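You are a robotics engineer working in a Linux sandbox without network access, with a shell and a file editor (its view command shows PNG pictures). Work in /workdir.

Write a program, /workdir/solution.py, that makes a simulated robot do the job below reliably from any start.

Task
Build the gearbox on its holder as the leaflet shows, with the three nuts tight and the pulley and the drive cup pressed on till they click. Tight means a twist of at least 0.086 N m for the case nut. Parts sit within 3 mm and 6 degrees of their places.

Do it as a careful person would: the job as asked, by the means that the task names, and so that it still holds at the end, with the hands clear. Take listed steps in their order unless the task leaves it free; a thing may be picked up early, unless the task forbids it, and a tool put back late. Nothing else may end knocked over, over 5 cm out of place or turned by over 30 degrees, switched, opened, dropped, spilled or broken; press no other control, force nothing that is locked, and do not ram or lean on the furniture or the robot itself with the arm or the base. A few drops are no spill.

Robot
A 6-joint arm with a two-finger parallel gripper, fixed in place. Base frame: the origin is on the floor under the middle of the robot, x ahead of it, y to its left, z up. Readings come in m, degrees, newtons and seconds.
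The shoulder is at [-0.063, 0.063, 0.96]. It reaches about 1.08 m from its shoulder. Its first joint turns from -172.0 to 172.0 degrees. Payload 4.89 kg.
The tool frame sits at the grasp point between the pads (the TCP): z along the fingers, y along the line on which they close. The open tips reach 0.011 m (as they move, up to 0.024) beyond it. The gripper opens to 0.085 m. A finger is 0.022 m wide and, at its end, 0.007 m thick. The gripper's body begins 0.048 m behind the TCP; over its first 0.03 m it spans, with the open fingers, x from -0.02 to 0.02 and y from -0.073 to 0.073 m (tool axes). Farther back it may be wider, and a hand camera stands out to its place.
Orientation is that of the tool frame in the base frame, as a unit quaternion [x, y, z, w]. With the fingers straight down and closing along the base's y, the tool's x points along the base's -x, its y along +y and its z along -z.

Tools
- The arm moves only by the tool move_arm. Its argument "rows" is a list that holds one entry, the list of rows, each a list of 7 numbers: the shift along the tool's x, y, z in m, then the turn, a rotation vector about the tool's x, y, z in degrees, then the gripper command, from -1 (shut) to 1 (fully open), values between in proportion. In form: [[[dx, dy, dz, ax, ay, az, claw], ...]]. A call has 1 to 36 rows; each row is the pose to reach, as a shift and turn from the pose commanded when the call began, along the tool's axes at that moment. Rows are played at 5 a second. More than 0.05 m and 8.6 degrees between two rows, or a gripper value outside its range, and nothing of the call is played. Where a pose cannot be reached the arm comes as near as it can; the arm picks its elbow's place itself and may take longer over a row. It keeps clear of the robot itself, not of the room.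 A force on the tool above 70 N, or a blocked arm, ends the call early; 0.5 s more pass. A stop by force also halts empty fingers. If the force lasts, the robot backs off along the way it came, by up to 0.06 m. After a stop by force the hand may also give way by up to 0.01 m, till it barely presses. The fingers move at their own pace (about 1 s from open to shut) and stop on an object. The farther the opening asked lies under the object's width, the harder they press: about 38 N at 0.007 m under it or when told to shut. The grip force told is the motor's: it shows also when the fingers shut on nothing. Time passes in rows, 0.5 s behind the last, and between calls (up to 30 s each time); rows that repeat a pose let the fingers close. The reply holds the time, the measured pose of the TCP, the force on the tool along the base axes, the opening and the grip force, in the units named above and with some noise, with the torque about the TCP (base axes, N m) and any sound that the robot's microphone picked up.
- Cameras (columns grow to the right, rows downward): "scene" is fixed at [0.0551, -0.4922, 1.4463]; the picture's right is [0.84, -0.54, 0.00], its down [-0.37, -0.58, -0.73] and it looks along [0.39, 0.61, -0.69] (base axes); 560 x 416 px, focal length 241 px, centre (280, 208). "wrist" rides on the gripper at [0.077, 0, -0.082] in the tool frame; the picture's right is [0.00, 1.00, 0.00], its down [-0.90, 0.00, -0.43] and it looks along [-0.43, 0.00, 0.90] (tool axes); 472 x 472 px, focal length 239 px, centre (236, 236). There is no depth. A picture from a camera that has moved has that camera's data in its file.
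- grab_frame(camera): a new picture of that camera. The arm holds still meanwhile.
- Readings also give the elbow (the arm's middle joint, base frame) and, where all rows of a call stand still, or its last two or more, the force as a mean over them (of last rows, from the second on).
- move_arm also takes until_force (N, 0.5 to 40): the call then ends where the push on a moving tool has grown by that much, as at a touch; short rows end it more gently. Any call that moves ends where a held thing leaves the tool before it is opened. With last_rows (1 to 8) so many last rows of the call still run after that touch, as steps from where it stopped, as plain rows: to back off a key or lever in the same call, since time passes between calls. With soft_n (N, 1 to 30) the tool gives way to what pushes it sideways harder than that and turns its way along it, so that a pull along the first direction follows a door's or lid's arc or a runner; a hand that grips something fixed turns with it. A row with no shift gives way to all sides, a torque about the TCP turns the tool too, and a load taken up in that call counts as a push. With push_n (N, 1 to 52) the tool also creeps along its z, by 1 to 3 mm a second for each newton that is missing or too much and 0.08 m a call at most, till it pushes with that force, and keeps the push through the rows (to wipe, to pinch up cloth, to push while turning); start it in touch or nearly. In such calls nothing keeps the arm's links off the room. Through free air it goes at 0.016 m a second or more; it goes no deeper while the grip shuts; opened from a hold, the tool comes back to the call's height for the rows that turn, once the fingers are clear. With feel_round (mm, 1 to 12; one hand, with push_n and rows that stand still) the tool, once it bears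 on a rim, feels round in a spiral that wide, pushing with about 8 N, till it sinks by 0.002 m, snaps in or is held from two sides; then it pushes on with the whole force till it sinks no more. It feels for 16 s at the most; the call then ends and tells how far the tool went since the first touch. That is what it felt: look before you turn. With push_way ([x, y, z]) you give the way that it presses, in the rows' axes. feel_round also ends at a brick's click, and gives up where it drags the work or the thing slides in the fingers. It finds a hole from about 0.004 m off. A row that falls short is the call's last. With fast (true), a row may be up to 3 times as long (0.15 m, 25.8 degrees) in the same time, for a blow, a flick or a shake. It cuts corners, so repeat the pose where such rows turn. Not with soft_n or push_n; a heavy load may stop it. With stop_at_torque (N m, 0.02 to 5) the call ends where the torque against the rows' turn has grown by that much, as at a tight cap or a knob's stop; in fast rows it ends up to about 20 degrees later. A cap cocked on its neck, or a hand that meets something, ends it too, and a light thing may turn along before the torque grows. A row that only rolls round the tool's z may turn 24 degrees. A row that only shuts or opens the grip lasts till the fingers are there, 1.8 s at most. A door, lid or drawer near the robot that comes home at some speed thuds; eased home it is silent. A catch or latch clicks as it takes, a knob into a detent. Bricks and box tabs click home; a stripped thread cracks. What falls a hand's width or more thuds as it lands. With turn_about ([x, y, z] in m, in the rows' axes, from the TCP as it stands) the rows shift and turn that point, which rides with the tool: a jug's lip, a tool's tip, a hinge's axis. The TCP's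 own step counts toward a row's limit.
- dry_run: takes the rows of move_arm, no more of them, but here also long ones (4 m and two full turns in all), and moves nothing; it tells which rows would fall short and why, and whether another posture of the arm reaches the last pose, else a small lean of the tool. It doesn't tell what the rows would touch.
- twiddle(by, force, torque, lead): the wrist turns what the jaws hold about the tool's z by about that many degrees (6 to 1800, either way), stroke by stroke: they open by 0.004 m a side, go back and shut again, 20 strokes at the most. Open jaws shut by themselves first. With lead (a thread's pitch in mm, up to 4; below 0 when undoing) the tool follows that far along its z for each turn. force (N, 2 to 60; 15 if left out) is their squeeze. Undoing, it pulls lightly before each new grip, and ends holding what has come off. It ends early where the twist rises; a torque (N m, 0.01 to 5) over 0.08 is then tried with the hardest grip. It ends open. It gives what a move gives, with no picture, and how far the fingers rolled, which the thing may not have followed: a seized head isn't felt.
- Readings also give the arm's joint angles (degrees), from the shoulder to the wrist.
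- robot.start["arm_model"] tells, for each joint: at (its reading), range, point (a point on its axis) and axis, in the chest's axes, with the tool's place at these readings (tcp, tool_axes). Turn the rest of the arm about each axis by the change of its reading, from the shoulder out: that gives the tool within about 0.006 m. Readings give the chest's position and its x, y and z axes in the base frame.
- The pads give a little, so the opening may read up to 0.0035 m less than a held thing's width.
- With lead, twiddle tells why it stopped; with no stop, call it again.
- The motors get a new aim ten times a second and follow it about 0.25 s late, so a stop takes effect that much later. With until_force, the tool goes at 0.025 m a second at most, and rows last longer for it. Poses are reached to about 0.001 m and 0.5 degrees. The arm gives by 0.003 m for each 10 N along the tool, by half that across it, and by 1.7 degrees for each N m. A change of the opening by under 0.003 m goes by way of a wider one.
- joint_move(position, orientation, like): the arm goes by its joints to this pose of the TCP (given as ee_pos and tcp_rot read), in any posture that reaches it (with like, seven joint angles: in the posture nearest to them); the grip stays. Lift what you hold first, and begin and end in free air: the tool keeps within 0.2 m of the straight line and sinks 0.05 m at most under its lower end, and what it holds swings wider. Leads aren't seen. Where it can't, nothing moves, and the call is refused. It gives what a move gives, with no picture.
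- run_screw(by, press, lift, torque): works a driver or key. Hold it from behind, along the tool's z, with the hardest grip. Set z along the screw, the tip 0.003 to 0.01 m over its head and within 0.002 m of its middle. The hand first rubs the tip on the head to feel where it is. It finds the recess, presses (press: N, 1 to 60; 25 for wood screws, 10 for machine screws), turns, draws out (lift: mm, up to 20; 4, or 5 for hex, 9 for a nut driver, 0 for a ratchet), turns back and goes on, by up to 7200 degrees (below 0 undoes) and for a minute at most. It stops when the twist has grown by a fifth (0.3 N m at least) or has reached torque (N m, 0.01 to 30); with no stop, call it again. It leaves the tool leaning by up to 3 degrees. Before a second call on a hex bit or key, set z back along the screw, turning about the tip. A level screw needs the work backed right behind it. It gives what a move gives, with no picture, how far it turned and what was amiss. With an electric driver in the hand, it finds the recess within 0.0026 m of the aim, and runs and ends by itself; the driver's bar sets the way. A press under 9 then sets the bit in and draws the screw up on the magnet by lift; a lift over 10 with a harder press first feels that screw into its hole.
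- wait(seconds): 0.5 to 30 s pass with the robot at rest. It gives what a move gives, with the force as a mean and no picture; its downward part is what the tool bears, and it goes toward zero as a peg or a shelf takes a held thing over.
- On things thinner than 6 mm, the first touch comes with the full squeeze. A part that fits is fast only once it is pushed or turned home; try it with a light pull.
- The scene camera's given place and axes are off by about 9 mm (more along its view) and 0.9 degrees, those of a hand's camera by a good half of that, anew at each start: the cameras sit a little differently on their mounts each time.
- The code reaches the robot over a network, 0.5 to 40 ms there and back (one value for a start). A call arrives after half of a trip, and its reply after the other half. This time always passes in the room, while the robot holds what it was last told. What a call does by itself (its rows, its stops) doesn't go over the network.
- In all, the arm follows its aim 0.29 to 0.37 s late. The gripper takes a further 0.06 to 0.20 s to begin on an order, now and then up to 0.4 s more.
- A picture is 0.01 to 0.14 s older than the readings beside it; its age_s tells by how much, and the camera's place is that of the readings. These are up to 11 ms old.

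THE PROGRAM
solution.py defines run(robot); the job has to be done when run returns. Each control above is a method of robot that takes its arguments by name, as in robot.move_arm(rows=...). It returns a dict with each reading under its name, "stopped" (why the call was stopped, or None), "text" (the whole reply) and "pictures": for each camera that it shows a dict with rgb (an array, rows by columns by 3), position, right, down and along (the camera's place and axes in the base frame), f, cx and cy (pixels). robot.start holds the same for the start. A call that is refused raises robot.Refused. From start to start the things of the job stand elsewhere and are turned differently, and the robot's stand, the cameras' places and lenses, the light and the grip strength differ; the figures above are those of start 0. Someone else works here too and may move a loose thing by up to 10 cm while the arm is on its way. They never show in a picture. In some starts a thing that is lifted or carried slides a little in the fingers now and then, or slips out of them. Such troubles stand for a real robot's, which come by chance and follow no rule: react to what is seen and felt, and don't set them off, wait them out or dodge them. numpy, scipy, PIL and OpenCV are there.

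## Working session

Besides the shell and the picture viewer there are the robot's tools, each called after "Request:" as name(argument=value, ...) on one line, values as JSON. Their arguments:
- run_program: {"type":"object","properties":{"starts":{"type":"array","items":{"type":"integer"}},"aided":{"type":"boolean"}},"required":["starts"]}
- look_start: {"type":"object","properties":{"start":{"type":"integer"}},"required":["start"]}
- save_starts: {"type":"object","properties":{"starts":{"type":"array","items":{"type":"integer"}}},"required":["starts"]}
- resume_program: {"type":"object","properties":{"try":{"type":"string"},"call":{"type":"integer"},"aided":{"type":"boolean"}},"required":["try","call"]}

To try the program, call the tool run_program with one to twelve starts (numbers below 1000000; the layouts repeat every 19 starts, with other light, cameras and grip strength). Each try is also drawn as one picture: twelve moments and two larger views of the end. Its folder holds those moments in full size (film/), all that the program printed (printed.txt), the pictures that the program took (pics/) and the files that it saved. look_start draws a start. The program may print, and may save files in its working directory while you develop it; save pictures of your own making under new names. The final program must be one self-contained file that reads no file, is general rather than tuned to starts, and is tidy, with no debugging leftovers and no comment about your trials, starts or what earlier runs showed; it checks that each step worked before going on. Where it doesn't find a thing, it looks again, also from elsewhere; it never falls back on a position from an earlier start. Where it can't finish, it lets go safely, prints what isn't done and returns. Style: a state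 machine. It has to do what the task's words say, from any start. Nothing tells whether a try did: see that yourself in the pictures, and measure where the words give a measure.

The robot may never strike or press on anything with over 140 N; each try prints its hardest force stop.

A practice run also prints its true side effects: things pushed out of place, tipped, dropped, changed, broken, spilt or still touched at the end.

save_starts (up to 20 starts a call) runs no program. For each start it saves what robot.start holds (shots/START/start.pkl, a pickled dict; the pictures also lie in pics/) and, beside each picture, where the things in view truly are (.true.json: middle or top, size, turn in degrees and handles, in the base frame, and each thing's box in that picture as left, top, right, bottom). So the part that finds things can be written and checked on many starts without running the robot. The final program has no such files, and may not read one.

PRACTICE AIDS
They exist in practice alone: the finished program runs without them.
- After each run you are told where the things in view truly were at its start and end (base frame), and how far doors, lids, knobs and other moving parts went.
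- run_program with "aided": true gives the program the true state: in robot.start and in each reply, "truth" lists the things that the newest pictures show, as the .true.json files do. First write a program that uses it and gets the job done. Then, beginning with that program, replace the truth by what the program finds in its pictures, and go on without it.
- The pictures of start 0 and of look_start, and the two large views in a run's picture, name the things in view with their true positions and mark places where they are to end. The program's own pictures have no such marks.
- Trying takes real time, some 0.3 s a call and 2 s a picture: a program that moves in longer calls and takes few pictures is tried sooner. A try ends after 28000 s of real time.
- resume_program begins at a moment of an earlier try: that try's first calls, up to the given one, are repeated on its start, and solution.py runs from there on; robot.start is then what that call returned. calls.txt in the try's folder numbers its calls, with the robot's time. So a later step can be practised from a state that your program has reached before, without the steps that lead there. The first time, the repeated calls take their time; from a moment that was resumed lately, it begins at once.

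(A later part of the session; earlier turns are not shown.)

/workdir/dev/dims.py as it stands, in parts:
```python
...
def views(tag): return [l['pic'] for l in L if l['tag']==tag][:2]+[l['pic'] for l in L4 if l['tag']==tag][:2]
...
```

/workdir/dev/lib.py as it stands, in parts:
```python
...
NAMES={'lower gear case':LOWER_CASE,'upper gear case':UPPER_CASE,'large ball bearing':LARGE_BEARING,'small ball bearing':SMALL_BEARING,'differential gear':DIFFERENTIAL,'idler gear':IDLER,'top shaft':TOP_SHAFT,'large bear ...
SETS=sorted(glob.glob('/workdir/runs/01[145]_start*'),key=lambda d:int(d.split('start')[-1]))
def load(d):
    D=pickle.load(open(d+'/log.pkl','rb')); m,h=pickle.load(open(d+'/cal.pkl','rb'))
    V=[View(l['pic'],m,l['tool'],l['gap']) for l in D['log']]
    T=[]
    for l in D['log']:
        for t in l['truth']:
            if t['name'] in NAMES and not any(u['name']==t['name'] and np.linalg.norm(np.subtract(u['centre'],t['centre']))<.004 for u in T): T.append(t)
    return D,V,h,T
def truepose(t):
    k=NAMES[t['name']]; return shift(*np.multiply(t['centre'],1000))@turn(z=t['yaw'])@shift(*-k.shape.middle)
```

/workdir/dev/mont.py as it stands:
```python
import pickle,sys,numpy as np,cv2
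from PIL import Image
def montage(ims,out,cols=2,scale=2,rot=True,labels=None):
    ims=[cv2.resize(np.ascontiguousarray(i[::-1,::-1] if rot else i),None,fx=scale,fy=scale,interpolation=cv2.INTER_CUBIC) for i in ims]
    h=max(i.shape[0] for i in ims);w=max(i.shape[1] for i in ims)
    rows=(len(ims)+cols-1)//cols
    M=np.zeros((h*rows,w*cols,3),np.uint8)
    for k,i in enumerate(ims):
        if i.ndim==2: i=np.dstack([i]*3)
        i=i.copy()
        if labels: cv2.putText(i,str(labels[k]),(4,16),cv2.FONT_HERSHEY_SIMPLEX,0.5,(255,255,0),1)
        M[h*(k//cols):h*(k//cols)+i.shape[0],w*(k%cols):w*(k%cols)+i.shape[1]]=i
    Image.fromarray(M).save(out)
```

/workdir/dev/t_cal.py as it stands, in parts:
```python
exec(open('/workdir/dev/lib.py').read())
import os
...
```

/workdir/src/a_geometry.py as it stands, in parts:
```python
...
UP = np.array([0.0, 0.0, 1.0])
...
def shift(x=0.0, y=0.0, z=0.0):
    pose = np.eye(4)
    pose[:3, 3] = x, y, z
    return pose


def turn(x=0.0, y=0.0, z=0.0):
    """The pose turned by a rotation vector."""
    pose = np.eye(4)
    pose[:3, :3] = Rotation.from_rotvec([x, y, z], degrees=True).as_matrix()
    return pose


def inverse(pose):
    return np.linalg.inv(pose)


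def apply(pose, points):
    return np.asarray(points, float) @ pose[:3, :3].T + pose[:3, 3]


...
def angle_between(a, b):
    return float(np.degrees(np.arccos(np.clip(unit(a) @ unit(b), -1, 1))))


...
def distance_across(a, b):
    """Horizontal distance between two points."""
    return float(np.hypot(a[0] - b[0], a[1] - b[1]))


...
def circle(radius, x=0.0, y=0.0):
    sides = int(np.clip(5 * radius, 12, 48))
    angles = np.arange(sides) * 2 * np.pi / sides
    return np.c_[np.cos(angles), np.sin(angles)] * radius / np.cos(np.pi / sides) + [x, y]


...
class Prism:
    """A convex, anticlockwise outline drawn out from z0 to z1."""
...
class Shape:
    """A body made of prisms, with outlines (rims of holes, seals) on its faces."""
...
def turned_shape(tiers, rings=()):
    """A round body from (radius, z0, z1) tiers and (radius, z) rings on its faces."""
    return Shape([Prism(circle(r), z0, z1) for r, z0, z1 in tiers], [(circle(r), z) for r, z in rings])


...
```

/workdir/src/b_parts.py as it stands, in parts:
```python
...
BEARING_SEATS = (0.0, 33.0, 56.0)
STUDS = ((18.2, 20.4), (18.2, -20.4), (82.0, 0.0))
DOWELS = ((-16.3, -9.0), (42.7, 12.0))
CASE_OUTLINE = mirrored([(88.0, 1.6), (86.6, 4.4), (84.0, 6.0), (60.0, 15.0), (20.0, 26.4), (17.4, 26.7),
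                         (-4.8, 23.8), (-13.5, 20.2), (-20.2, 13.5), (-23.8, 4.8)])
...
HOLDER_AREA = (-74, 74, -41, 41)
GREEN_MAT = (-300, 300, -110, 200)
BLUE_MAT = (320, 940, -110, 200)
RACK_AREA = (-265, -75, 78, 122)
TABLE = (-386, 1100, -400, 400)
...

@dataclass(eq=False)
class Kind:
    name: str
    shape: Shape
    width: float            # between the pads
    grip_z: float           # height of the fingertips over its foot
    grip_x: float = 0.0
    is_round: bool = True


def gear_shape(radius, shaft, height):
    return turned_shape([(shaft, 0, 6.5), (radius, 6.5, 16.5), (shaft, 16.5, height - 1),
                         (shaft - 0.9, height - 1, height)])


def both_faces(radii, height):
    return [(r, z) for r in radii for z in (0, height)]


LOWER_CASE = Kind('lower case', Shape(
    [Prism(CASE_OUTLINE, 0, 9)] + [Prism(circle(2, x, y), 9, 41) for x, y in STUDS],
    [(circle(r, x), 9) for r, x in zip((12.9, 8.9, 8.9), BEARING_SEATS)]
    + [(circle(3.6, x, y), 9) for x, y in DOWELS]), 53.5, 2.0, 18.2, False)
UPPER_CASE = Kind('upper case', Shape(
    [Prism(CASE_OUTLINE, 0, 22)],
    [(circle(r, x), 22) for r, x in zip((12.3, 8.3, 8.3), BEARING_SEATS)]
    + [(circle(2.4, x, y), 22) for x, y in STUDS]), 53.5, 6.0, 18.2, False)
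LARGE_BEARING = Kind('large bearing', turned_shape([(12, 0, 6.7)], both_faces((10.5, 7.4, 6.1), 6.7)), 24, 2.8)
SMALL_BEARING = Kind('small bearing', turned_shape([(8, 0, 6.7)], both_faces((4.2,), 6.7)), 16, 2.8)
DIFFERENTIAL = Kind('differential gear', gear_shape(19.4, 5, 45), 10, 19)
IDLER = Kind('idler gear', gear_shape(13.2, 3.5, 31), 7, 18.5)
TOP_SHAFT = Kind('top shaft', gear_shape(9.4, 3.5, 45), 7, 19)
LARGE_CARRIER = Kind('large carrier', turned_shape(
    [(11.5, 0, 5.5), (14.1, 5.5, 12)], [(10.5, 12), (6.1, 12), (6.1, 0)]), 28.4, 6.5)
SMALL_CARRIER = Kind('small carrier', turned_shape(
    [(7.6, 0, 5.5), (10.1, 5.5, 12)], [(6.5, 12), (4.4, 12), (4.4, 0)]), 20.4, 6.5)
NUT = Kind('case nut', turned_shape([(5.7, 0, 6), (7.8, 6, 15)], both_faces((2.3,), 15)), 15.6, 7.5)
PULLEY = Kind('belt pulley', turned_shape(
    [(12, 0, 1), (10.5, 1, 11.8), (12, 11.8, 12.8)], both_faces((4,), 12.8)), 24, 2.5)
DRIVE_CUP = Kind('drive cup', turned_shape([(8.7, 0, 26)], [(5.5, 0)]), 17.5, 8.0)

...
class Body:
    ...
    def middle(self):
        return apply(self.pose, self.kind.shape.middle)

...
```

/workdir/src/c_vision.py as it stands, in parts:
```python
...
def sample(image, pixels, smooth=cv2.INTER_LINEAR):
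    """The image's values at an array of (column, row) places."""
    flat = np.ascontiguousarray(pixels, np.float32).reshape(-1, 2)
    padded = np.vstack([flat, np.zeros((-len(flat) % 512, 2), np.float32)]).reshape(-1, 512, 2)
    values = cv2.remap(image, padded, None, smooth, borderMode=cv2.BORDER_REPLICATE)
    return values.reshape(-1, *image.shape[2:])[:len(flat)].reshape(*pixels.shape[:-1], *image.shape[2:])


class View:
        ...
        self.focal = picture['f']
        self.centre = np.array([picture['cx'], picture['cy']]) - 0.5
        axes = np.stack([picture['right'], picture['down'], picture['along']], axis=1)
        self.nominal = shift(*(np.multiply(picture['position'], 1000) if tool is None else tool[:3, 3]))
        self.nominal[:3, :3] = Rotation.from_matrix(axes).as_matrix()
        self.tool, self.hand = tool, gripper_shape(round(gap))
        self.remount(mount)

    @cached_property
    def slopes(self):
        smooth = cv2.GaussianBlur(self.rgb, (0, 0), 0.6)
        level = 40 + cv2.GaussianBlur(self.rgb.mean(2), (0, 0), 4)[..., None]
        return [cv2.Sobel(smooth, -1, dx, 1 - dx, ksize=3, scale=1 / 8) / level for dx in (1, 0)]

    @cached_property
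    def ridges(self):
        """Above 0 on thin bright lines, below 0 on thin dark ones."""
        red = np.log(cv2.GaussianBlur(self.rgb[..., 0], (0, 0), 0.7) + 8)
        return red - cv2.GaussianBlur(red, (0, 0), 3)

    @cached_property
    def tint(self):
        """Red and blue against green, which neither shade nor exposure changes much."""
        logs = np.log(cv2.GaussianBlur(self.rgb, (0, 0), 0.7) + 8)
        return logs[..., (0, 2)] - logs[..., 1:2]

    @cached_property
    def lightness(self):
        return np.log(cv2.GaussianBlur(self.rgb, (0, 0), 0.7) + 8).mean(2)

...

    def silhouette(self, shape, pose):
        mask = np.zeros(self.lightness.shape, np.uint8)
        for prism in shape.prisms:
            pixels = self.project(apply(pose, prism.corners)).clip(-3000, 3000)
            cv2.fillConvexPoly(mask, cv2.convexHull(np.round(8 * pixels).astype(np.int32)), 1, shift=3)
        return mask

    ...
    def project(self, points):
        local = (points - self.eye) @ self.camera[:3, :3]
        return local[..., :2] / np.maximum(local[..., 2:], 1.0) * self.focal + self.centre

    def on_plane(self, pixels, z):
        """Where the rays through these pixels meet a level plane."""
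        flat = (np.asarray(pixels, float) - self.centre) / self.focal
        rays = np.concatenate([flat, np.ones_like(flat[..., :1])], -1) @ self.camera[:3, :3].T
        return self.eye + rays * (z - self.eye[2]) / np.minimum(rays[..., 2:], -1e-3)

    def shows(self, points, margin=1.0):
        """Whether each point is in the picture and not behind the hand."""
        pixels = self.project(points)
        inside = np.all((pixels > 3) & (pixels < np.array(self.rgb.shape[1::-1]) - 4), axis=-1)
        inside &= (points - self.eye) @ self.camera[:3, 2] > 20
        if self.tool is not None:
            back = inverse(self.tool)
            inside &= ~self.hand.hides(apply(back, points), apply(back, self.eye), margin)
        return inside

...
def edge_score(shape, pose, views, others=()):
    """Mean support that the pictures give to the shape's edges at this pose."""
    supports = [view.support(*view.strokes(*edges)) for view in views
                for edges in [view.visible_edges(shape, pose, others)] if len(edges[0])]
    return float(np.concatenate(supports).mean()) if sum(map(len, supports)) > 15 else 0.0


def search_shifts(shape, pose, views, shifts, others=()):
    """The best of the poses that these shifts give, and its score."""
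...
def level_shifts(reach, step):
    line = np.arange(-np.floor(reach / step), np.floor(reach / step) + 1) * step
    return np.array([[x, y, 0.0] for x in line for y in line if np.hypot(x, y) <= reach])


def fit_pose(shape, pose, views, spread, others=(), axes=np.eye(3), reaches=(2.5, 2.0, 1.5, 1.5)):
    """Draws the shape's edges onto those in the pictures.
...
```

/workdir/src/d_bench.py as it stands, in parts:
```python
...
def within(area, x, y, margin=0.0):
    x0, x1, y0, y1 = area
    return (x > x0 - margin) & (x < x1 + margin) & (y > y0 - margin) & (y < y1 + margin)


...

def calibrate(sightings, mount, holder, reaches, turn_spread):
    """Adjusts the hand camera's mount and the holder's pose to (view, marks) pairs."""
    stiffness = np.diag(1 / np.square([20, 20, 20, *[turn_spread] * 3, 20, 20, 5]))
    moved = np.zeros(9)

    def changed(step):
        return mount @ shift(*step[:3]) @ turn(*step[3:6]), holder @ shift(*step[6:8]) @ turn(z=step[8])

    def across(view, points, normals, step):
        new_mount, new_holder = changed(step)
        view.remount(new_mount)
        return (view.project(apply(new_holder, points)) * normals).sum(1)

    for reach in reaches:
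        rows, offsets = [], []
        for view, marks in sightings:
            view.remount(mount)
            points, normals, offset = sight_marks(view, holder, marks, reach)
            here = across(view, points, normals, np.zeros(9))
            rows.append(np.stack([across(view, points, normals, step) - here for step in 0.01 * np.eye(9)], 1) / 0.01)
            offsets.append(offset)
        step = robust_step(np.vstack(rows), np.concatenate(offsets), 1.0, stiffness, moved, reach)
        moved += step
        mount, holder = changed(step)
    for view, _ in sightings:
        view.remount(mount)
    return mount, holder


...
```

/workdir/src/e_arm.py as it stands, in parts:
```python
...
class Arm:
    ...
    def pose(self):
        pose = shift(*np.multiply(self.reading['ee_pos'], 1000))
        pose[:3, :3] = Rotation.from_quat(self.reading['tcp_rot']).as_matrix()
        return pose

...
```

```bash
cd /workdir; python3 - <<'E'
s=open('src/c_vision.py').read()
a=s.index('    @cached_property\n    def pixels'); b=s.index('    def silhouette')
s=s[:a]+'''    @cached_property
    def rays(self):
        """For each pixel, its ray in the camera's axes."""
        pixels = np.dstack(np.meshgrid(*map(np.arange, self.rgb.shape[1::-1])))
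        return np.dstack([(pixels - self.centre) / self.focal, np.ones(pixels.shape[:2])]).astype(np.float32)

    @cached_property
    def open_sight(self):
        """The pixels that the hand leaves free."""
        free = self.shows(apply(self.camera, 250 * self.rays[::4, ::4]), 2).astype(np.uint8)
        return cv2.erode(cv2.resize(free, self.rgb.shape[1::-1], interpolation=cv2.INTER_NEAREST), np.ones((5, 5))) > 0

'''+s[b:]
a=s.index('    def on_plane'); b=s.index('    def shows')
s=s[:a]+s[b:]
open('src/c_vision.py','w').write(s)

s=open('src/b_parts.py').read()
a=s.index('@dataclass(eq=False)\nclass Kind'); b=s.index('@dataclass(eq=False)\nclass Body')
s=s[:a]+'''@dataclass(eq=False)
class Kind:
    name: str
    colour: str
    shape: Shape
    width: float            # between the pads
    grip_z: float           # height of the fingertips over its foot
    leans: tuple = (0,)     # the tilts of its axis at which it can rest
    grip_x: float = 0.0
    is_round: bool = True

    @property
    def radius(self):
        """Half its width, seen from above."""
        return float(self.shape.corners[:, 1].max())


def gear_shape(radius, shaft, height):
    return turned_shape([(shaft, 0, 6.5), (radius, 6.5, 16.5), (shaft, 16.5, height - 1),
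                         (shaft - 0.9, height - 1, height)])


def carrier_shape(bore, body, flange):
    return turned_shape([(body, 0, 5.5), (flange, 5.5, 12)], [(flange - 3.6, 12), *both_faces((bore,), 12)])


def both_faces(radii, height):
    return [(r, z) for r in radii for z in (0, height)]


LOWER_CASE = Kind('lower case', 'grey', Shape(
    [Prism(CASE_OUTLINE, 0, 10)] + [Prism(circle(2, x, y), 10, 41) for x, y in STUDS],
    [(circle(r, x), 10) for r, x in zip((12.9, 8.9, 8.9), BEARING_SEATS)]
    + [(circle(3.6, x, y), 10) for x, y in DOWELS]), 53.5, 2.0, grip_x=18.2, is_round=False)
UPPER_CASE = Kind('upper case', 'grey', Shape(
    [Prism(CASE_OUTLINE, 0, 22)],
    [(circle(r, x), 22) for r, x in zip((12.3, 8.3, 8.3), BEARING_SEATS)]
    + [(circle(2.4, x, y), 22) for x, y in STUDS]), 53.5, 6.0, grip_x=18.2, is_round=False)
LARGE_BEARING = Kind('large bearing', 'grey', turned_shape([(12, 0, 6.7)], both_faces((10.5, 7.4, 6.1), 6.7)),
                     24, 2.8, (0, 90))
SMALL_BEARING = Kind('small bearing', 'grey', turned_shape([(8, 0, 6.7)], both_faces((4.2,), 6.7)), 16, 2.8, (0, 90))
DIFFERENTIAL = Kind('differential gear', 'grey', gear_shape(19.4, 5, 45), 10, 19, (0, 29, 90, 115))
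IDLER = Kind('idler gear', 'grey', gear_shape(13.2, 3.5, 31), 7, 18.5, (0, 37, 90, 122))
TOP_SHAFT = Kind('top shaft', 'grey', gear_shape(9.4, 3.5, 45), 7, 19, (0, 50, 95))
LARGE_CARRIER = Kind('large carrier', 'purple', carrier_shape(6.1, 11.5, 14.1), 28.4, 6.5, (0, 90, 180))
SMALL_CARRIER = Kind('small carrier', 'purple', carrier_shape(4.4, 7.6, 10.1), 20.4, 6.5, (0, 90, 180))
NUT = Kind('case nut', 'red', turned_shape([(5.7, 0, 6), (7.8, 6, 15)], both_faces((2.3,), 15)), 15.6, 7.5, (0, 90, 180))
PULLEY = Kind('belt pulley', 'red', turned_shape(
    [(12, 0, 1), (10.5, 1, 11.8), (12, 11.8, 12.8)], both_faces((4,), 12.8)), 24, 2.5, (0, 90))
DRIVE_CUP = Kind('drive cup', 'grey', turned_shape([(8.7, 0, 26)], [(5.5, 0)]), 17.5, 13.0, (0, 90, 180))
KINDS = (LOWER_CASE, UPPER_CASE, LARGE_BEARING, SMALL_BEARING, DIFFERENTIAL, IDLER, TOP_SHAFT,
         LARGE_CARRIER, SMALL_CARRIER, NUT, PULLEY, DRIVE_CUP)


'''+s[b:]
open('src/b_parts.py','w').write(s)
E
cat > src/f_room.py <<'E'

# ---------------------------------------------------------------- what lies where

WOOD, GREEN, BLUE, STEEL, BEECH = (0.14, -0.28), (-0.26, -0.21), (-0.27, 0.2), (0.0, 0.0), (0.21, -0.41)
# Area, height and tint of each level surface; later ones cover earlier ones.
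SURFACES = ((TABLE, -10, WOOD), (GREEN_MAT, -8, GREEN), (BLUE_MAT, -8, BLUE), (RACK_AREA, 4, BEECH), (HOLDER_AREA, 0, STEEL))
WORK_AREA = (-384, 420, -390, 330)


class Bench:
    """The holder's pose, the fixed things round it, and the parts."""

    def __init__(self, pose):
        self.pose = pose
        self.loose, self.fitted = [], []

    def local(self, points):
        return apply(inverse(self.pose), points)

    def height(self, points):
        """Height of the bare bench under each point."""
        x, y, _ = np.moveaxis(self.local(points), -1, 0)
        heights = np.full(x.shape, float(SURFACES[0][1]))
        for area, top, _ in SURFACES[1:]:
            heights[within(area, x, y)] = top
        return heights + self.pose[2, 3]

    def lower(self, shape, pose):
        """The pose, moved up or down till the shape touches the bench."""
        corners = apply(pose, shape.corners)
        return shift(z=(self.height(corners) - corners[:, 2]).max()) @ pose

    def study(self, view):
        """Notes in the view its colour cast and, from 0 to 1, how unlike the bare bench each pixel looks."""
        camera = (inverse(self.pose) @ view.camera).astype(np.float32)
        rays = view.rays @ camera[:3, :3].T
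        slant = np.moveaxis(rays[..., :2] / np.maximum(-rays[..., 2:], 1e-3), -1, 0)
        on = lambda area, top, margin: within(area, *(camera[:2, 3, None, None] + (camera[2, 3] - top) * slant), margin)
        covered, faces = ~view.open_sight, []
        for area, top, tint in SURFACES[::-1]:
            face = on(area, top, -1) & ~covered
            faces.append((face, (on(area, top, 2) | on(area, -8, 2)) & ~covered, tint))
            covered = covered | face
        casts = np.vstack([view.tint[face][::7] - tint for face, _, tint in faces] + [np.zeros((1, 2))])
        view.cast = np.median(casts, axis=0)
        view.standout = view.open_sight.astype(np.float32)
        for face, near, tint in faces:
            usual, dark = view.cast + tint, -np.inf
            if face.sum() > 3000:
                usual, dark = np.median(view.tint[face][::7], axis=0), np.median(view.lightness[face][::7]) - 0.7
            unlike = np.maximum(np.linalg.norm(view.tint[near] - usual, axis=-1) / 0.1 - 1, (dark - view.lightness[near]) / 0.2)
            view.standout[near] = np.minimum(view.standout[near], unlike.clip(0, 1))
        return view

    def top_view(self, views, area):
        """Points 2 mm apart over the area, and at each the share of the pictures in which something stands there."""
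        x, y = np.meshgrid(np.arange(*area[:2], 2.0), np.arange(*area[2:], 2.0))
        points = apply(self.pose, np.dstack([x, y, np.zeros_like(x)]))
        points[..., 2] = self.height(points) + 4
        total, weights = np.zeros(x.shape), np.zeros(x.shape)
        for view in views:
            pixels, distance = view.project(points), np.linalg.norm(view.eye - points, axis=-1)
            steep = view.eye[2] - points[..., 2] > 0.6 * distance
            weight = sample(view.open_sight.astype(np.float32), pixels) * steep * (200 / distance) ** 2
            total += weight * sample(view.standout, pixels)
            weights += weight
        return points, total / np.maximum(weights, 1e-3), weights
E
cat > dev/t_find.py <<'E'
exec(open('/workdir/dev/lib.py').read())
from scipy import ndimage
def best_views(views,point,radius,count=4):
    ring=point+np.c_[circle(radius)[::3],np.zeros(len(circle(radius)[::3]))]
    ranked=sorted(((v.shows(np.vstack([ring,ring+20*UP])).mean()**3*(v.eye[2]-point[2])/np.linalg.norm(v.eye-point)**2,i) for i,v in enumerate(views)),reverse=True)
    return [views[i] for w,i in ranked[:count] if w>0.3*ranked[0][0]]
def feats(kind,pose,views):
    cov=sp=n=m=0; tint=[];L=[]
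    for v in views:
        s=v.silhouette(kind.shape,pose); k=v.focal/np.linalg.norm(v.eye-pose[:3,3])
        d=cv2.distanceTransform(1-s,cv2.DIST_L2,3)/k
        ins=(s>0)&v.open_sight; band=(d>2)&(d<5)&v.open_sight
        cov+=v.standout[ins].sum(); n+=ins.sum(); sp+=v.standout[band].sum(); m+=band.sum()
        tint.append(v.tint[ins]-v.cast); L.append(v.lightness[ins]-(np.median(v.lightness[band]) if band.any() else 0))
    if not n: return [0]*6
    return [edge_score(kind.shape,pose,views),cov/n,sp/max(m,1),*np.median(np.vstack(tint),0),np.median(np.concatenate(L))]
R=[]
for d in [SETS[int(i)] for i in sys.argv[2:]]:
    D,V,h,T=load(d); b=Bench(h); t=time.time()
    for v in V: b.study(v)
    P,M,W=b.top_view(V,WORK_AREA); t1=time.time()-t
    M[b.local(P)[...,1]>205]*=(b.local(P)[...,0]<-270)[b.local(P)[...,1]>205]
    mask=ndimage.binary_fill_holes(cv2.GaussianBlur(M,(0,0),1.25)>.45); depth=2*cv2.distanceTransform(mask.astype(np.uint8),cv2.DIST_L2,5)
    lab,n=ndimage.label(mask)
    for i in range(1,n+1):
        dd=depth*(lab==i); r=dd.max()
        if r<4.5: continue
        seed=P[dd>r-.5].mean(0); views=best_views(V,seed,r)
        tr=min(T,key=lambda t:distance_across(apply(truepose(t),[NAMES[t['name']].grip_x,0,10]),seed))
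        out=[]
        for k in KINDS:
            if not .55*k.radius<r<1.5*k.radius+5: continue
            for lean in k.leans:
                best=(None,-1)
                for hd in ([0] if k.is_round and lean%180==0 else np.arange(0,360,20 if k.is_round else 8)):
                    anchor=[10*(not k.is_round),0,min(11,k.shape.middle[2])]
                    p=b.lower(k.shape,shift(*seed)@turn(z=hd)@turn(y=lean)@shift(*-np.array(anchor)))
                    c=search_shifts(k.shape,p,views,level_shifts(8,1.5))
                    if c[1]>best[1]: best=c
                p=b.lower(k.shape,best[0])
                p=fit_pose(k.shape,p,views,[3,3,.3,.1,.1,.1] if k.is_round and lean%180==0 else [3,3,1,3,3,5])
                out.append((k.name,lean,np.linalg.norm(apply(p,k.shape.middle)-np.multiply(tr['centre'],1000)),feats(k,p,views)))
        R.append((d,tr['name'],tr['tilt'],distance_across(apply(truepose(tr),[NAMES[tr['name']].grip_x,0,10]),seed),r,out))
    print(d,round(t1,1),round(time.time()-t,1),flush=True)
pickle.dump(R,open(sys.argv[1],'wb'))
E
export OMP_NUM_THREADS=1 OPENBLAS_NUM_THREADS=1; (python3 dev/t_find.py /tmp/f1.pkl 1 5 13 & python3 dev/t_find.py /tmp/f2.pkl 18 16 15; wait)
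```

```text
/workdir/runs/014_start1 3.6 113.4
/workdir/runs/015_start18 3.7 116.0
/workdir/runs/011_start5 2.7 113.7
/workdir/runs/014_start16 2.8 117.6
/workdir/runs/011_start15 2.6 117.0
/workdir/runs/011_start13 2.7 130.9
```

```bash
cd /workdir; cat > /tmp/v.py <<'E'
import pickle,numpy as np
np.set_printoptions(suppress=True,precision=2,linewidth=200)
R=pickle.load(open('/tmp/f1.pkl','rb'))+pickle.load(open('/tmp/f2.pkl','rb'))
sc=lambda f:f[0]+.5*(f[1]-f[2])
for d,name,tilt,off,r,out in R:
    out=sorted(out,key=lambda o:-sc(o[3]))
    print(d.split('start')[-1],f'{name[:16]:16s} {tilt:2d} off{off:3.0f} r{r:3.0f} |',' | '.join(f'{o[0][:9]:9s} {o[1]:3d} e{o[2]:4.1f} {sc(o[3]):.2f} {np.array(o[3][:3 if i else 6])}' for i,o in enumerate(out[:2])))
E
python3 /tmp/v.py
```

```text
1 lower gear case   0 off328 r  8 | idler gea 122 e328.9 0.30 [ 0.21  0.74  0.55  0.03 -0.06 -0.01] | case nut   90 e337.9 0.26 [0.14 0.95 0.72]
1 large bearing ca  0 off260 r  8 | drive cup  90 e252.6 0.48 [ 0.29  0.97  0.6   0.01 -0.05 -0.05] | idler gea 122 e262.4 0.44 [0.28 0.97 0.66]
1 large bearing ca  0 off177 r  8 | idler gea 122 e180.1 0.86 [ 0.52  0.92  0.24  0.02 -0.06 -1.01] | drive cup  90 e176.8 0.72 [0.37 0.89 0.2 ]
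1 case nut          0 off421 r  8 | drive cup  90 e424.6 0.44 [ 0.22  0.99  0.55  0.04 -0.1  -0.1 ] | idler gea 122 e428.1 0.36 [0.19 0.99 0.66]
1 large bearing ca  0 off  1 r 14 | large car   0 e 0.5 1.20 [ 0.74  0.97  0.05  0.32  0.24 -0.2 ] | large car 180 e 0.5 0.98 [0.63 0.92 0.22]
1 belt pulley       0 off  0 r 13 | belt pull   0 e 0.5 1.07 [ 0.68  0.79  0.    0.6  -0.5  -0.43] | large car 180 e 0.3 0.85 [0.51 0.68 0.  ]
1 lower gear case   0 off  1 r 29 | lower cas   0 e 0.4 1.09 [ 0.62  0.95  0.01 -0.   -0.   -0.43] | upper cas   0 e 9.5 0.70 [0.3  0.84 0.04]
1 top shaft         0 off  3 r 10 | top shaft   0 e 0.8 0.94 [ 0.52  0.92  0.09  0.03 -0.08  0.21] | small car   0 e17.1 0.69 [0.33 0.92 0.21]
1 case nut          0 off  2 r  9 | case nut    0 e 0.8 1.20 [ 0.71  0.99  0.01  1.23 -0.08 -0.97] | case nut  180 e 1.5 0.79 [0.45 0.87 0.19]
1 upper gear case   0 off  9 r 30 | upper cas   0 e 0.5 1.18 [ 0.74  0.94  0.04 -0.    0.01  0.45] | lower cas   0 e13.7 0.66 [0.34 0.93 0.3 ]
1 small ball beari  0 off  2 r  7 | small bea   0 e 0.5 1.04 [ 0.65  0.78  0.   -0.04 -0.04  0.1 ] | case nut  180 e 4.1 0.80 [0.43 0.74 0.  ]
1 drive cup         0 off  1 r 10 | drive cup   0 e 0.4 1.09 [ 0.68  0.83  0.02 -0.18 -0.16 -0.86] | drive cup 180 e 0.4 0.96 [0.56 0.83 0.02]
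1 idler gear        0 off  2 r 14 | idler gea   0 e 0.2 0.97 [ 0.52  0.98  0.09  0.02 -0.06  0.6 ] | idler gea 122 e 5.0 0.77 [0.35 0.97 0.13]
1 large ball beari  0 off  1 r 12 | large bea   0 e 0.8 0.97 [ 0.61  0.74  0.01 -0.16  0.   -0.06] | small car 180 e 3.9 0.76 [0.48 0.72 0.16]
1 differential gea 29 off  7 r 20 | different  29 e 3.5 0.89 [ 0.47  0.9   0.07  0.   -0.03 -0.53] | different   0 e 4.3 0.67 [0.31 0.89 0.16]
1 case nut          0 off  3 r 10 | case nut    0 e 0.7 1.20 [ 0.73  0.99  0.06  1.37  0.   -0.86] | case nut   90 e 0.6 0.75 [0.33 0.94 0.1 ]
1 case nut          0 off  1 r 10 | case nut    0 e 0.8 1.19 [ 0.73  0.99  0.06  1.34  0.03 -0.32] | case nut  180 e 0.8 0.82 [0.49 0.91 0.24]
1 small bearing ca  0 off  3 r 12 | small car   0 e 0.3 1.22 [ 0.73  0.99  0.02  0.26  0.28 -0.17] | small car 180 e 1.0 0.94 [0.58 0.89 0.17]
1 small ball beari  0 off  1 r  8 | small bea   0 e 0.7 1.04 [ 0.63  0.81  0.01 -0.04 -0.08  0.07] | case nut    0 e 4.6 0.79 [0.43 0.74 0.01]
1 small ball beari  0 off129 r 16 | upper cas   0 e107.2 0.23 [ 0.14  0.54  0.36  0.17 -0.34  0.03] | lower cas   0 e106.2 0.21 [0.13 0.53 0.37]
5 idler gear        0 off280 r  8 | idler gea 122 e273.9 0.32 [ 0.21  0.75  0.54  0.04 -0.05 -0.01] | small bea  90 e274.0 0.27 [0.16 0.97 0.73]
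5 idler gear        0 off210 r  8 | idler gea 122 e199.6 0.44 [ 0.27  0.73  0.38  0.04 -0.05 -1.02] | idler gea  37 e211.0 0.39 [0.24 0.98 0.7 ]
5 large bearing ca  0 off286 r 10 | drive cup  90 e285.9 0.59 [ 0.3   0.99  0.4   0.06 -0.1  -1.34] | idler gea 122 e280.4 0.39 [0.18 0.74 0.33]
5 small ball beari  0 off  2 r  7 | small bea   0 e 0.5 1.02 [ 0.66  0.71  0.    0.05 -0.05 -0.23] | case nut  180 e 4.6 0.70 [0.39 0.62 0.  ]
5 idler gear        0 off  4 r 13 | idler gea   0 e 0.4 0.96 [ 0.56  0.89  0.08  0.02 -0.05  0.3 ] | idler gea  37 e 2.8 0.69 [0.38 0.83 0.2 ]
5 upper gear case   2 off  1 r 29 | upper cas   0 e 0.4 1.19 [ 0.72  0.94  0.01 -0.    0.01  0.17] | lower cas   0 e15.5 0.56 [0.28 0.85 0.27]
5 large bearing ca  0 off  1 r 15 | large car   0 e 0.5 1.24 [ 0.77  0.94  0.    0.31  0.23 -0.31] | large car 180 e 0.7 0.96 [0.63 0.87 0.22]
5 case nut          0 off  2 r 10 | case nut    0 e 0.6 1.20 [ 0.71  0.98  0.    1.27 -0.05 -0.68] | case nut  180 e 0.7 0.91 [0.5  0.88 0.07]
5 drive cup         0 off  1 r 10 | drive cup   0 e 0.3 1.07 [ 0.67  0.83  0.02 -0.16 -0.16 -0.69] | drive cup 180 e 0.3 0.95 [0.54 0.82 0.02]
5 differential gea  0 off  6 r 16 | different   0 e 0.7 0.80 [ 0.51  0.64  0.05  0.01 -0.   -0.05] | different  29 e 5.3 0.63 [0.33 0.64 0.05]
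5 lower gear case   0 off  1 r 29 | lower cas   0 e 0.4 1.14 [ 0.67  0.96  0.01 -0.    0.   -0.38] | upper cas   0 e 9.0 0.67 [0.26 0.84 0.04]
5 case nut          0 off  3 r 10 | case nut    0 e 0.8 1.21 [ 0.74  1.    0.06  1.31  0.08 -0.11] | case nut  180 e 0.9 0.85 [0.49 0.93 0.21]
5 small bearing ca  0 off  2 r 12 | small car   0 e 0.6 1.24 [ 0.77  1.    0.05  0.36  0.45 -0.  ] | small car 180 e 0.6 0.92 [0.59 0.92 0.27]
5 case nut          0 off  1 r  9 | case nut    0 e 0.9 1.21 [ 0.73  0.99  0.03  1.3  -0.01 -0.52] | case nut  180 e 1.4 0.86 [0.47 0.91 0.13]
5 small bearing ca  0 off  2 r 12 | small car   0 e 0.7 1.23 [ 0.74  0.99  0.01  0.33  0.4  -0.5 ] | large bea   0 e 4.7 0.94 [0.53 0.84 0.02]
5 belt pulley       0 off  2 r 14 | belt pull   0 e 0.7 1.16 [ 0.71  1.    0.09  0.92 -0.61 -0.59] | large car 180 e 0.5 0.94 [0.49 0.92 0.03]
5 large ball beari  0 off  2 r 12 | large bea   0 e 0.8 1.02 [ 0.67  0.71  0.02 -0.16  0.01 -0.08] | small car 180 e 3.3 0.86 [0.52 0.77 0.09]
5 lower gear case   0 off283 r 14 | different 115 e268.2 0.20 [ 0.14  0.59  0.49  0.17 -0.33  0.  ] | idler gea 122 e270.8 0.14 [0.11 0.62 0.55]
13 drive cup         0 off339 r  8 | large bea  90 e334.2 0.27 [ 0.16  0.96  0.74  0.06 -0.08 -0.01] | small bea  90 e332.7 0.26 [0.15 0.97 0.75]
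13 drive cup         0 off240 r  8 | drive cup  90 e238.8 0.54 [ 0.33  0.95  0.53  0.08 -0.08 -0.06] | idler gea  90 e246.9 0.50 [0.3  0.94 0.54]
13 drive cup         0 off233 r  8 | idler gea 122 e235.3 0.82 [ 0.52  0.91  0.33  0.1  -0.08 -1.04] | drive cup  90 e233.0 0.75 [0.4  0.88 0.18]
13 drive cup         0 off  1 r  8 | drive cup   0 e 0.4 1.07 [ 0.69  0.78  0.02  0.15 -0.24 -0.85] | drive cup 180 e 0.4 0.94 [0.56 0.77 0.02]
13 small ball beari  0 off  1 r  8 | small bea   0 e 0.5 1.10 [ 0.7   0.82  0.03 -0.07  0.01  0.28] | case nut  180 e 4.3 0.84 [0.48 0.76 0.03]
13 lower gear case   0 off  5 r 28 | lower cas   0 e 0.3 1.06 [ 0.61  0.92  0.01  0.01 -0.03 -0.36] | upper cas   0 e 8.8 0.61 [0.25 0.79 0.07]
13 upper gear case   0 off  5 r 29 | upper cas   0 e 1.2 1.19 [ 0.74  0.95  0.05 -0.02  0.01  0.41] | lower cas   0 e 9.3 0.50 [0.24 0.92 0.42]
13 small bearing ca  0 off  2 r 11 | small car   0 e 0.4 1.18 [ 0.7   0.97  0.01  0.22  0.22 -0.35] | small car 180 e 0.5 0.95 [0.6  0.84 0.15]
13 idler gear        0 off  6 r 15 | idler gea   0 e 0.6 0.97 [ 0.55  0.99  0.15 -0.04  0.01  0.58] | idler gea 122 e 5.3 0.79 [0.37 0.98 0.14]
13 belt pulley       0 off  0 r 15 | belt pull   0 e 0.3 1.19 [ 0.7   1.    0.02  0.78 -0.58 -0.34] | large car 180 e 0.7 0.91 [0.48 0.91 0.06]
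13 top shaft         0 off  4 r 11 | top shaft   0 e 0.8 0.98 [ 0.54  0.92  0.04 -0.04 -0.05  0.25] | drive cup   0 e10.1 0.78 [0.39 0.86 0.09]
13 large bearing ca  0 off  2 r 16 | large car   0 e 0.4 1.20 [ 0.72  0.96  0.    0.09  0.19 -0.21] | large car 180 e 0.4 1.02 [0.65 0.88 0.14]
13 case nut          0 off  4 r  9 | case nut    0 e 1.0 1.13 [ 0.66  0.95  0.01  1.05 -0.16 -0.74] | case nut  180 e 0.6 0.89 [0.53 0.85 0.13]
13 case nut          0 off  2 r 10 | case nut    0 e 0.8 1.20 [ 0.72  0.95  0.    1.41 -0.02 -0.66] | case nut  180 e 1.4 0.97 [0.51 0.94 0.01]
13 small bearing ca  0 off  2 r 11 | small car   0 e 0.7 1.18 [0.71 0.99 0.04 0.26 0.31 0.1 ] | small car 180 e 1.1 0.91 [0.58 0.91 0.23]
13 differential gea 29 off  3 r 18 | different  29 e 1.1 0.93 [ 0.49  0.93  0.07  0.04 -0.11 -0.7 ] | different   0 e 7.1 0.56 [0.25 0.77 0.15]
13 large ball beari  0 off  2 r 11 | large bea   0 e 0.8 0.95 [ 0.59  0.75  0.03 -0.13  0.    0.  ] | small car   0 e 3.0 0.76 [0.43 0.81 0.15]
13 small ball beari  0 off  2 r  8 | small bea   0 e 0.8 0.96 [ 0.58  0.76  0.   -0.05 -0.05  0.04] | case nut  180 e 4.6 0.70 [0.35 0.68 0.  ]
13 case nut          0 off  4 r 10 | case nut    0 e 1.0 1.15 [ 0.67  0.97  0.02  0.7  -0.04 -0.57] | case nut  180 e 0.7 0.86 [0.5  0.89 0.17]
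13 differential gea 29 off118 r  6 | drive cup  90 e116.9 0.16 [ 0.1   0.59  0.48  0.13 -0.31 -0.  ] | top shaft  95 e126.3 0.15 [0.09 0.53 0.41]
13 differential gea 29 off141 r 10 | idler gea  37 e138.8 0.19 [ 0.11  0.62  0.46  0.12 -0.32  0.01] | top shaft  50 e158.8 0.17 [0.1  0.51 0.37]
18 small ball beari  0 off353 r  8 | idler gea 122 e341.6 0.57 [ 0.43  0.74  0.44  0.04 -0.05 -0.95] | drive cup  90 e352.0 0.41 [0.25 0.97 0.66]
18 large bearing ca  0 off349 r  8 | drive cup  90 e345.8 0.97 [ 0.55  0.92  0.08  0.04 -0.05 -1.01] | idler gea  90 e353.2 0.56 [0.33 0.95 0.47]
18 upper gear case   2 off342 r  8 | drive cup  90 e345.4 0.48 [ 0.26  0.97  0.55  0.05 -0.09 -0.08] | idler gea 122 e347.7 0.39 [0.29 0.96 0.76]
18 upper gear case   2 off  1 r 31 | upper cas   0 e 0.9 1.16 [ 0.72  0.91  0.01 -0.    0.01  0.15] | lower cas   0 e10.3 0.54 [0.26 0.87 0.32]
18 large bearing ca  0 off  2 r 16 | large car   0 e 0.6 1.15 [0.72 0.98 0.13 0.22 0.28 0.16] | large car 180 e 0.8 0.98 [0.63 0.96 0.26]
18 lower gear case   0 off  1 r 28 | lower cas   0 e 0.6 1.12 [ 0.64  0.95  0.01  0.01 -0.01 -0.36] | upper cas   0 e10.0 0.57 [0.25 0.79 0.15]
18 small ball beari  0 off  2 r  8 | small bea   0 e 0.3 0.91 [ 0.58  0.66  0.    0.07 -0.08 -0.19] | case nut  180 e 4.7 0.64 [0.35 0.57 0.  ]
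18 large ball beari  0 off  2 r 12 | large bea   0 e 0.6 0.97 [ 0.59  0.81  0.04 -0.1   0.05  0.05] | belt pull   0 e 3.6 0.76 [0.44 0.7  0.04]
18 case nut          0 off  2 r  9 | case nut    0 e 0.9 1.20 [ 0.72  0.98  0.01  1.36 -0.02 -0.74] | case nut  180 e 2.1 0.82 [0.44 0.9  0.13]
18 belt pulley       0 off  1 r 15 | belt pull   0 e 0.5 1.16 [ 0.72  1.    0.11  0.89 -0.74 -0.42] | large car 180 e 0.3 0.93 [0.5  0.93 0.06]
18 small bearing ca  0 off  3 r 12 | small car   0 e 0.7 1.18 [ 0.72  0.99  0.06  0.29  0.34 -0.15] | small car 180 e 1.5 0.94 [0.56 0.92 0.18]
18 small bearing ca  0 off  2 r 12 | small car   0 e 0.4 1.21 [ 0.72  0.99  0.02  0.33  0.38 -0.4 ] | small car 180 e 0.5 0.90 [0.58 0.86 0.23]
18 case nut          0 off  4 r 10 | case nut    0 e 0.8 1.20 [ 0.73  0.98  0.05  1.4  -0.04 -0.85] | case nut  180 e 1.7 0.91 [0.48 0.95 0.09]
18 differential gea 29 off  5 r 20 | different  29 e 1.0 0.81 [ 0.49  0.85  0.22  0.04 -0.1  -0.67] | different   0 e 8.4 0.56 [0.28 0.81 0.26]
18 drive cup         0 off  1 r 10 | drive cup   0 e 0.1 1.05 [ 0.64  0.85  0.04 -0.15 -0.16 -0.85] | drive cup 180 e 0.2 0.93 [0.52 0.85 0.04]
18 small ball beari  0 off  1 r  7 | small bea   0 e 0.5 1.04 [ 0.64  0.8   0.01 -0.03 -0.1   0.14] | case nut  180 e 4.2 0.77 [0.4  0.74 0.01]
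18 case nut          0 off  3 r 10 | case nut    0 e 0.9 1.19 [ 0.71  0.98  0.03  1.31 -0.06 -0.57] | small car   0 e 3.7 0.80 [0.43 0.77 0.04]
18 top shaft         0 off  6 r  8 | top shaft   0 e 0.7 0.75 [ 0.45  0.78  0.19  0.01 -0.17 -0.03] | small car   0 e17.0 0.66 [0.33 0.8  0.13]
18 small ball beari  0 off204 r 11 | belt pull  90 e206.7 0.16 [ 0.2   0.24  0.31  0.04 -0.15  0.  ] | idler gea 122 e208.7 0.15 [0.16 0.28 0.3 ]
16 small ball beari  0 off344 r  8 | idler gea 122 e350.0 0.27 [ 0.17  0.98  0.78  0.06 -0.07 -0.02] | large bea  90 e342.2 0.26 [0.16 0.94 0.74]
16 upper gear case   0 off254 r  8 | drive cup  90 e249.7 0.39 [ 0.24  0.97  0.68  0.08 -0.07 -0.01] | top shaft  50 e242.5 0.31 [0.18 0.79 0.52]
16 case nut          0 off259 r 10 | drive cup  90 e255.1 0.44 [ 0.27  0.98  0.64  0.06 -0.11 -0.03] | top shaft  50 e257.8 0.34 [0.19 0.79 0.49]
16 upper gear case   0 off  3 r 30 | upper cas   0 e 0.6 1.14 [ 0.71  0.88  0.03  0.07 -0.02 -0.03] | lower cas   0 e12.2 0.54 [0.28 0.84 0.31]
16 lower gear case   1 off  3 r 28 | lower cas   0 e 0.7 1.07 [ 0.63  0.9   0.02  0.01 -0.02 -0.69] | upper cas   0 e 8.5 0.66 [0.31 0.75 0.03]
16 case nut          0 off  1 r 10 | case nut    0 e 0.8 1.13 [ 0.7   0.98  0.1   1.15 -0.05 -0.83] | case nut  180 e 0.9 0.84 [0.49 0.89 0.19]
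16 small ball beari  0 off  1 r  7 | small bea   0 e 0.3 0.97 [ 0.61  0.72  0.    0.06 -0.05 -0.1 ] | case nut  180 e 4.4 0.73 [0.4  0.66 0.  ]
16 differential gea 29 off  5 r 20 | different  29 e 1.1 0.80 [ 0.49  0.94  0.31 -0.01 -0.08 -0.64] | different   0 e 5.0 0.63 [0.33 0.9  0.31]
16 case nut          0 off  1 r  9 | case nut    0 e 0.9 1.16 [ 0.7   0.98  0.05  1.35  0.03 -0.65] | case nut  180 e 0.8 0.85 [0.49 0.89 0.17]
16 drive cup         0 off  0 r 10 | drive cup   0 e 0.3 1.01 [ 0.63  0.79  0.04 -0.14 -0.17 -0.77] | drive cup 180 e 0.3 0.89 [0.51 0.79 0.03]
16 small bearing ca  0 off  3 r 12 | small car   0 e 0.7 1.22 [ 0.74  0.99  0.02  0.28  0.35 -0.1 ] | small car 180 e 0.8 0.96 [0.63 0.88 0.22]
16 case nut          0 off  4 r  9 | case nut    0 e 0.9 1.17 [ 0.7   0.98  0.03  1.03 -0.02 -0.46] | case nut  180 e 1.9 0.81 [0.44 0.89 0.15]
16 large bearing ca  0 off  3 r 16 | large car   0 e 0.4 1.20 [ 0.73  0.97  0.02  0.12  0.21 -0.08] | large car 180 e 0.7 0.96 [0.64 0.89 0.25]
16 idler gear        0 off  4 r 16 | idler gea   0 e 0.6 1.04 [ 0.57  0.99  0.05 -0.02 -0.01  0.62] | idler gea 122 e 4.5 0.86 [0.38 0.98 0.03]
16 small ball beari  0 off  2 r  8 | small bea   0 e 0.7 0.99 [ 0.62  0.77  0.03 -0.05 -0.04  0.05] | case nut  180 e 4.4 0.75 [0.41 0.71 0.02]
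16 belt pulley       0 off  2 r 15 | belt pull   0 e 0.5 1.16 [ 0.69  1.    0.07  0.53 -0.45 -0.19] | large car 180 e 0.2 0.91 [0.48 0.91 0.06]
16 top shaft         0 off  7 r  8 | top shaft   0 e 1.0 0.80 [ 0.45  0.75  0.04 -0.02 -0.14 -0.1 ] | small car   0 e16.9 0.69 [0.35 0.77 0.08]
16 small bearing ca  0 off  2 r 11 | small car   0 e 0.4 1.18 [0.71 0.99 0.06 0.26 0.3  0.06] | small car 180 e 1.1 0.89 [0.56 0.91 0.26]
16 case nut          0 off250 r  8 | drive cup  90 e256.2 0.24 [ 0.12  0.6   0.35  0.17 -0.36 -0.03] | idler gea  37 e251.5 0.22 [0.1  0.61 0.37]
15 case nut          0 off231 r  8 | drive cup  90 e230.8 0.35 [ 0.21  0.95  0.67  0.02 -0.04 -0.02] | idler gea 122 e219.4 0.35 [0.26 0.7  0.52]
15 lower gear case   1 off  3 r 28 | lower cas   0 e 1.1 1.06 [ 0.61  0.91  0.01 -0.01  0.01 -0.66] | upper cas   0 e 9.7 0.66 [0.27 0.8  0.03]
15 small ball beari  0 off  1 r  8 | small bea   0 e 0.6 0.95 [ 0.56  0.79  0.    0.05 -0.04 -0.05] | case nut  180 e 4.6 0.78 [0.41 0.74 0.  ]
15 case nut          0 off  3 r  9 | case nut    0 e 0.8 1.10 [ 0.64  0.91  0.    1.06 -0.25 -0.84] | case nut  180 e 0.4 0.96 [0.54 0.84 0.01]
15 large ball beari  0 off  0 r 12 | large bea   0 e 0.6 1.08 [ 0.66  0.85  0.01 -0.07  0.04  0.18] | belt pull   0 e 3.4 0.92 [0.55 0.76 0.01]
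15 belt pulley       0 off  3 r 15 | belt pull   0 e 0.3 1.15 [ 0.69  1.    0.07  0.97 -1.04 -0.56] | large car 180 e 0.4 0.91 [0.51 0.91 0.1 ]
15 case nut          0 off  2 r  9 | case nut    0 e 0.8 1.10 [ 0.67  0.98  0.12  1.28  0.01 -0.26] | small car   0 e 3.4 0.77 [0.39 0.8  0.05]
15 large bearing ca  0 off  2 r 16 | large car   0 e 0.4 1.13 [0.66 0.98 0.03 0.09 0.18 0.04] | large car 180 e 0.8 0.95 [0.61 0.92 0.25]
15 idler gear        0 off  3 r 14 | idler gea   0 e 0.4 0.96 [ 0.51  0.98  0.08  0.   -0.04  0.59] | idler gea  37 e 2.2 0.75 [0.39 0.94 0.22]
15 drive cup         0 off  0 r  9 | drive cup   0 e 0.5 0.96 [ 0.62  0.7   0.02 -0.18 -0.14 -0.74] | drive cup 180 e 0.5 0.86 [0.53 0.7  0.02]
15 case nut          0 off  2 r 10 | case nut    0 e 1.1 1.09 [ 0.63  0.93  0.    1.12 -0.23 -0.77] | case nut  180 e 1.5 0.97 [0.52 0.9  0.01]
15 small bearing ca  0 off  2 r 12 | small car   0 e 0.4 1.17 [ 0.69  1.    0.04  0.25  0.31 -0.09] | small car 180 e 1.0 0.93 [0.6  0.9  0.25]
15 top shaft         0 off  8 r  8 | top shaft   0 e 0.7 0.81 [ 0.46  0.75  0.07 -0.01 -0.1   0.06] | small car   0 e17.0 0.65 [0.3  0.79 0.09]
15 upper gear case   0 off  7 r 32 | upper cas   0 e 0.1 1.19 [ 0.72  0.96  0.02 -0.01 -0.04  0.49] | lower cas   0 e 9.6 0.53 [0.27 0.94 0.43]
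15 top shaft         0 off159 r 10 | drive cup  90 e165.3 0.37 [ 0.27  0.45  0.23  0.15 -0.31  0.19] | small car  90 e155.0 0.35 [0.24 0.49 0.27]
15 small ball beari  0 off  2 r  9 | small bea   0 e 0.5 0.93 [ 0.55  0.77  0.01 -0.04 -0.05  0.06] | case nut  180 e 4.5 0.72 [0.38 0.69 0.01]
15 small bearing ca  0 off  4 r 11 | small car   0 e 0.6 1.10 [ 0.63  0.98  0.02  0.15  0.13 -0.15] | small car 180 e 1.0 0.91 [0.56 0.87 0.17]
15 upper gear case   0 off 79 r  6 | small bea  90 e95.1 0.46 [ 0.25  0.73  0.31  0.14 -0.3  -0.01] | small car  90 e96.6 0.44 [0.28 0.57 0.25]
15 differential gea  0 off  7 r 20 | different   0 e 0.9 0.78 [ 0.59  0.87  0.51  0.05 -0.09 -0.7 ] | different  29 e 5.1 0.62 [0.43 0.87 0.49]
15 differential gea  0 off 92 r  6 | drive cup  90 e98.0 0.33 [ 0.23  0.62  0.41  0.17 -0.37  0.  ] | small bea   0 e95.8 0.22 [0.08 0.62 0.35]
```

```bash
cd /workdir; python3 - <<'E'
s=open('src/d_bench.py').read()
s=s.replace('''def calibrate(sightings, mount, holder, reaches, turn_spread):''','''def calibrate(sightings, mount, holder, reaches, turn_spread, height_spread=20):''')
s=s.replace("[20, 20, 20, *[turn_spread] * 3, 20, 20, 5]","[20, 20, 20, *[turn_spread] * 3, 20, 20, height_spread, 5]").replace("moved = np.zeros(9)","moved = np.zeros(10)")
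s=s.replace("holder @ shift(*step[6:8]) @ turn(z=step[8])","holder @ shift(*step[6:9]) @ turn(z=step[9])").replace("np.zeros(9))","np.zeros(10))").replace("np.eye(9)","np.eye(10)")
open('src/d_bench.py','w').write(s)
E
cat > /tmp/v.py <<'E'
exec(open('/workdir/dev/lib.py').read())
for d in SETS:
    D,V,h,T=load(d); m=pickle.load(open(d+'/cal.pkl','rb'))[0]; C=V[1:6]
    m2,h2=calibrate([(v,scribed_line) for v in C]+[(v,mat_grid) for v in V],m,h,(2,1.5,1.5),.5)
    print(d.split('_')[-1],h2[:3,3],(inverse(m)@m2)[:3,3],max(round(angle_between(v.tool[:3,2],-UP)) for v in V))
E
python3 /tmp/v.py
```

```text
start0 [582.86 309.99 750.54] [ 0.03  0.23 -0.49] 15
start1 [582.86 309.78 749.56] [ 0.04 -0.19  0.41] 15
start2 [ 383.35 -689.96  749.94] [-0.   -0.03  0.04] 40
start3 [683.11 359.7  749.79] [ 0.04 -0.08  0.19] 30
start4 [682.82 210.01 749.22] [ 0.02 -0.35  0.69] 20
start5 [582.72 310.07 750.39] [ 0.02  0.17 -0.35] 15
start6 [632.9  310.01 749.17] [ 0.04 -0.33  0.74] 20
start7 [ 348.5  -688.02  749.83] [-0.   -0.09  0.15] 35
start8 [582.72 309.65 749.91] [ 0.04 -0.04  0.08] 15
start9 [632.85 359.88 749.63] [ 0.03 -0.15  0.33] 25
start10 [632.87 410.05 749.63] [ 0.03 -0.14  0.34] 30
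start11 [ 418.95 -617.35  750.07] [ 0.03  0.03 -0.07] 25
start12 [582.94 209.87 750.02] [ 0.01  0.01 -0.02] 5
start13 [683.12 359.89 750.07] [ 0.04  0.02 -0.06] 35
start14 [ 348.46 -687.7   750.18] [-0.03  0.06 -0.15] 35
start15 [758.75  65.71 750.18] [-0.01  0.07 -0.15] 30
start16 [633.07 259.83 750.07] [ 0.03  0.02 -0.07] 15
start17 [682.76 360.   749.94] [ 0.04 -0.03  0.05] 35
start18 [334.51 560.49 749.1 ] [ 0.02 -0.38  0.81] 15
start24 [583.05 310.2  749.23] [ 0.05 -0.33  0.68] 15
start30 [ 418.96 -617.46  749.68] [-0.01 -0.16  0.27] 25
start37 [334.26 560.46 749.83] [ 0.03 -0.07  0.15] 15
```

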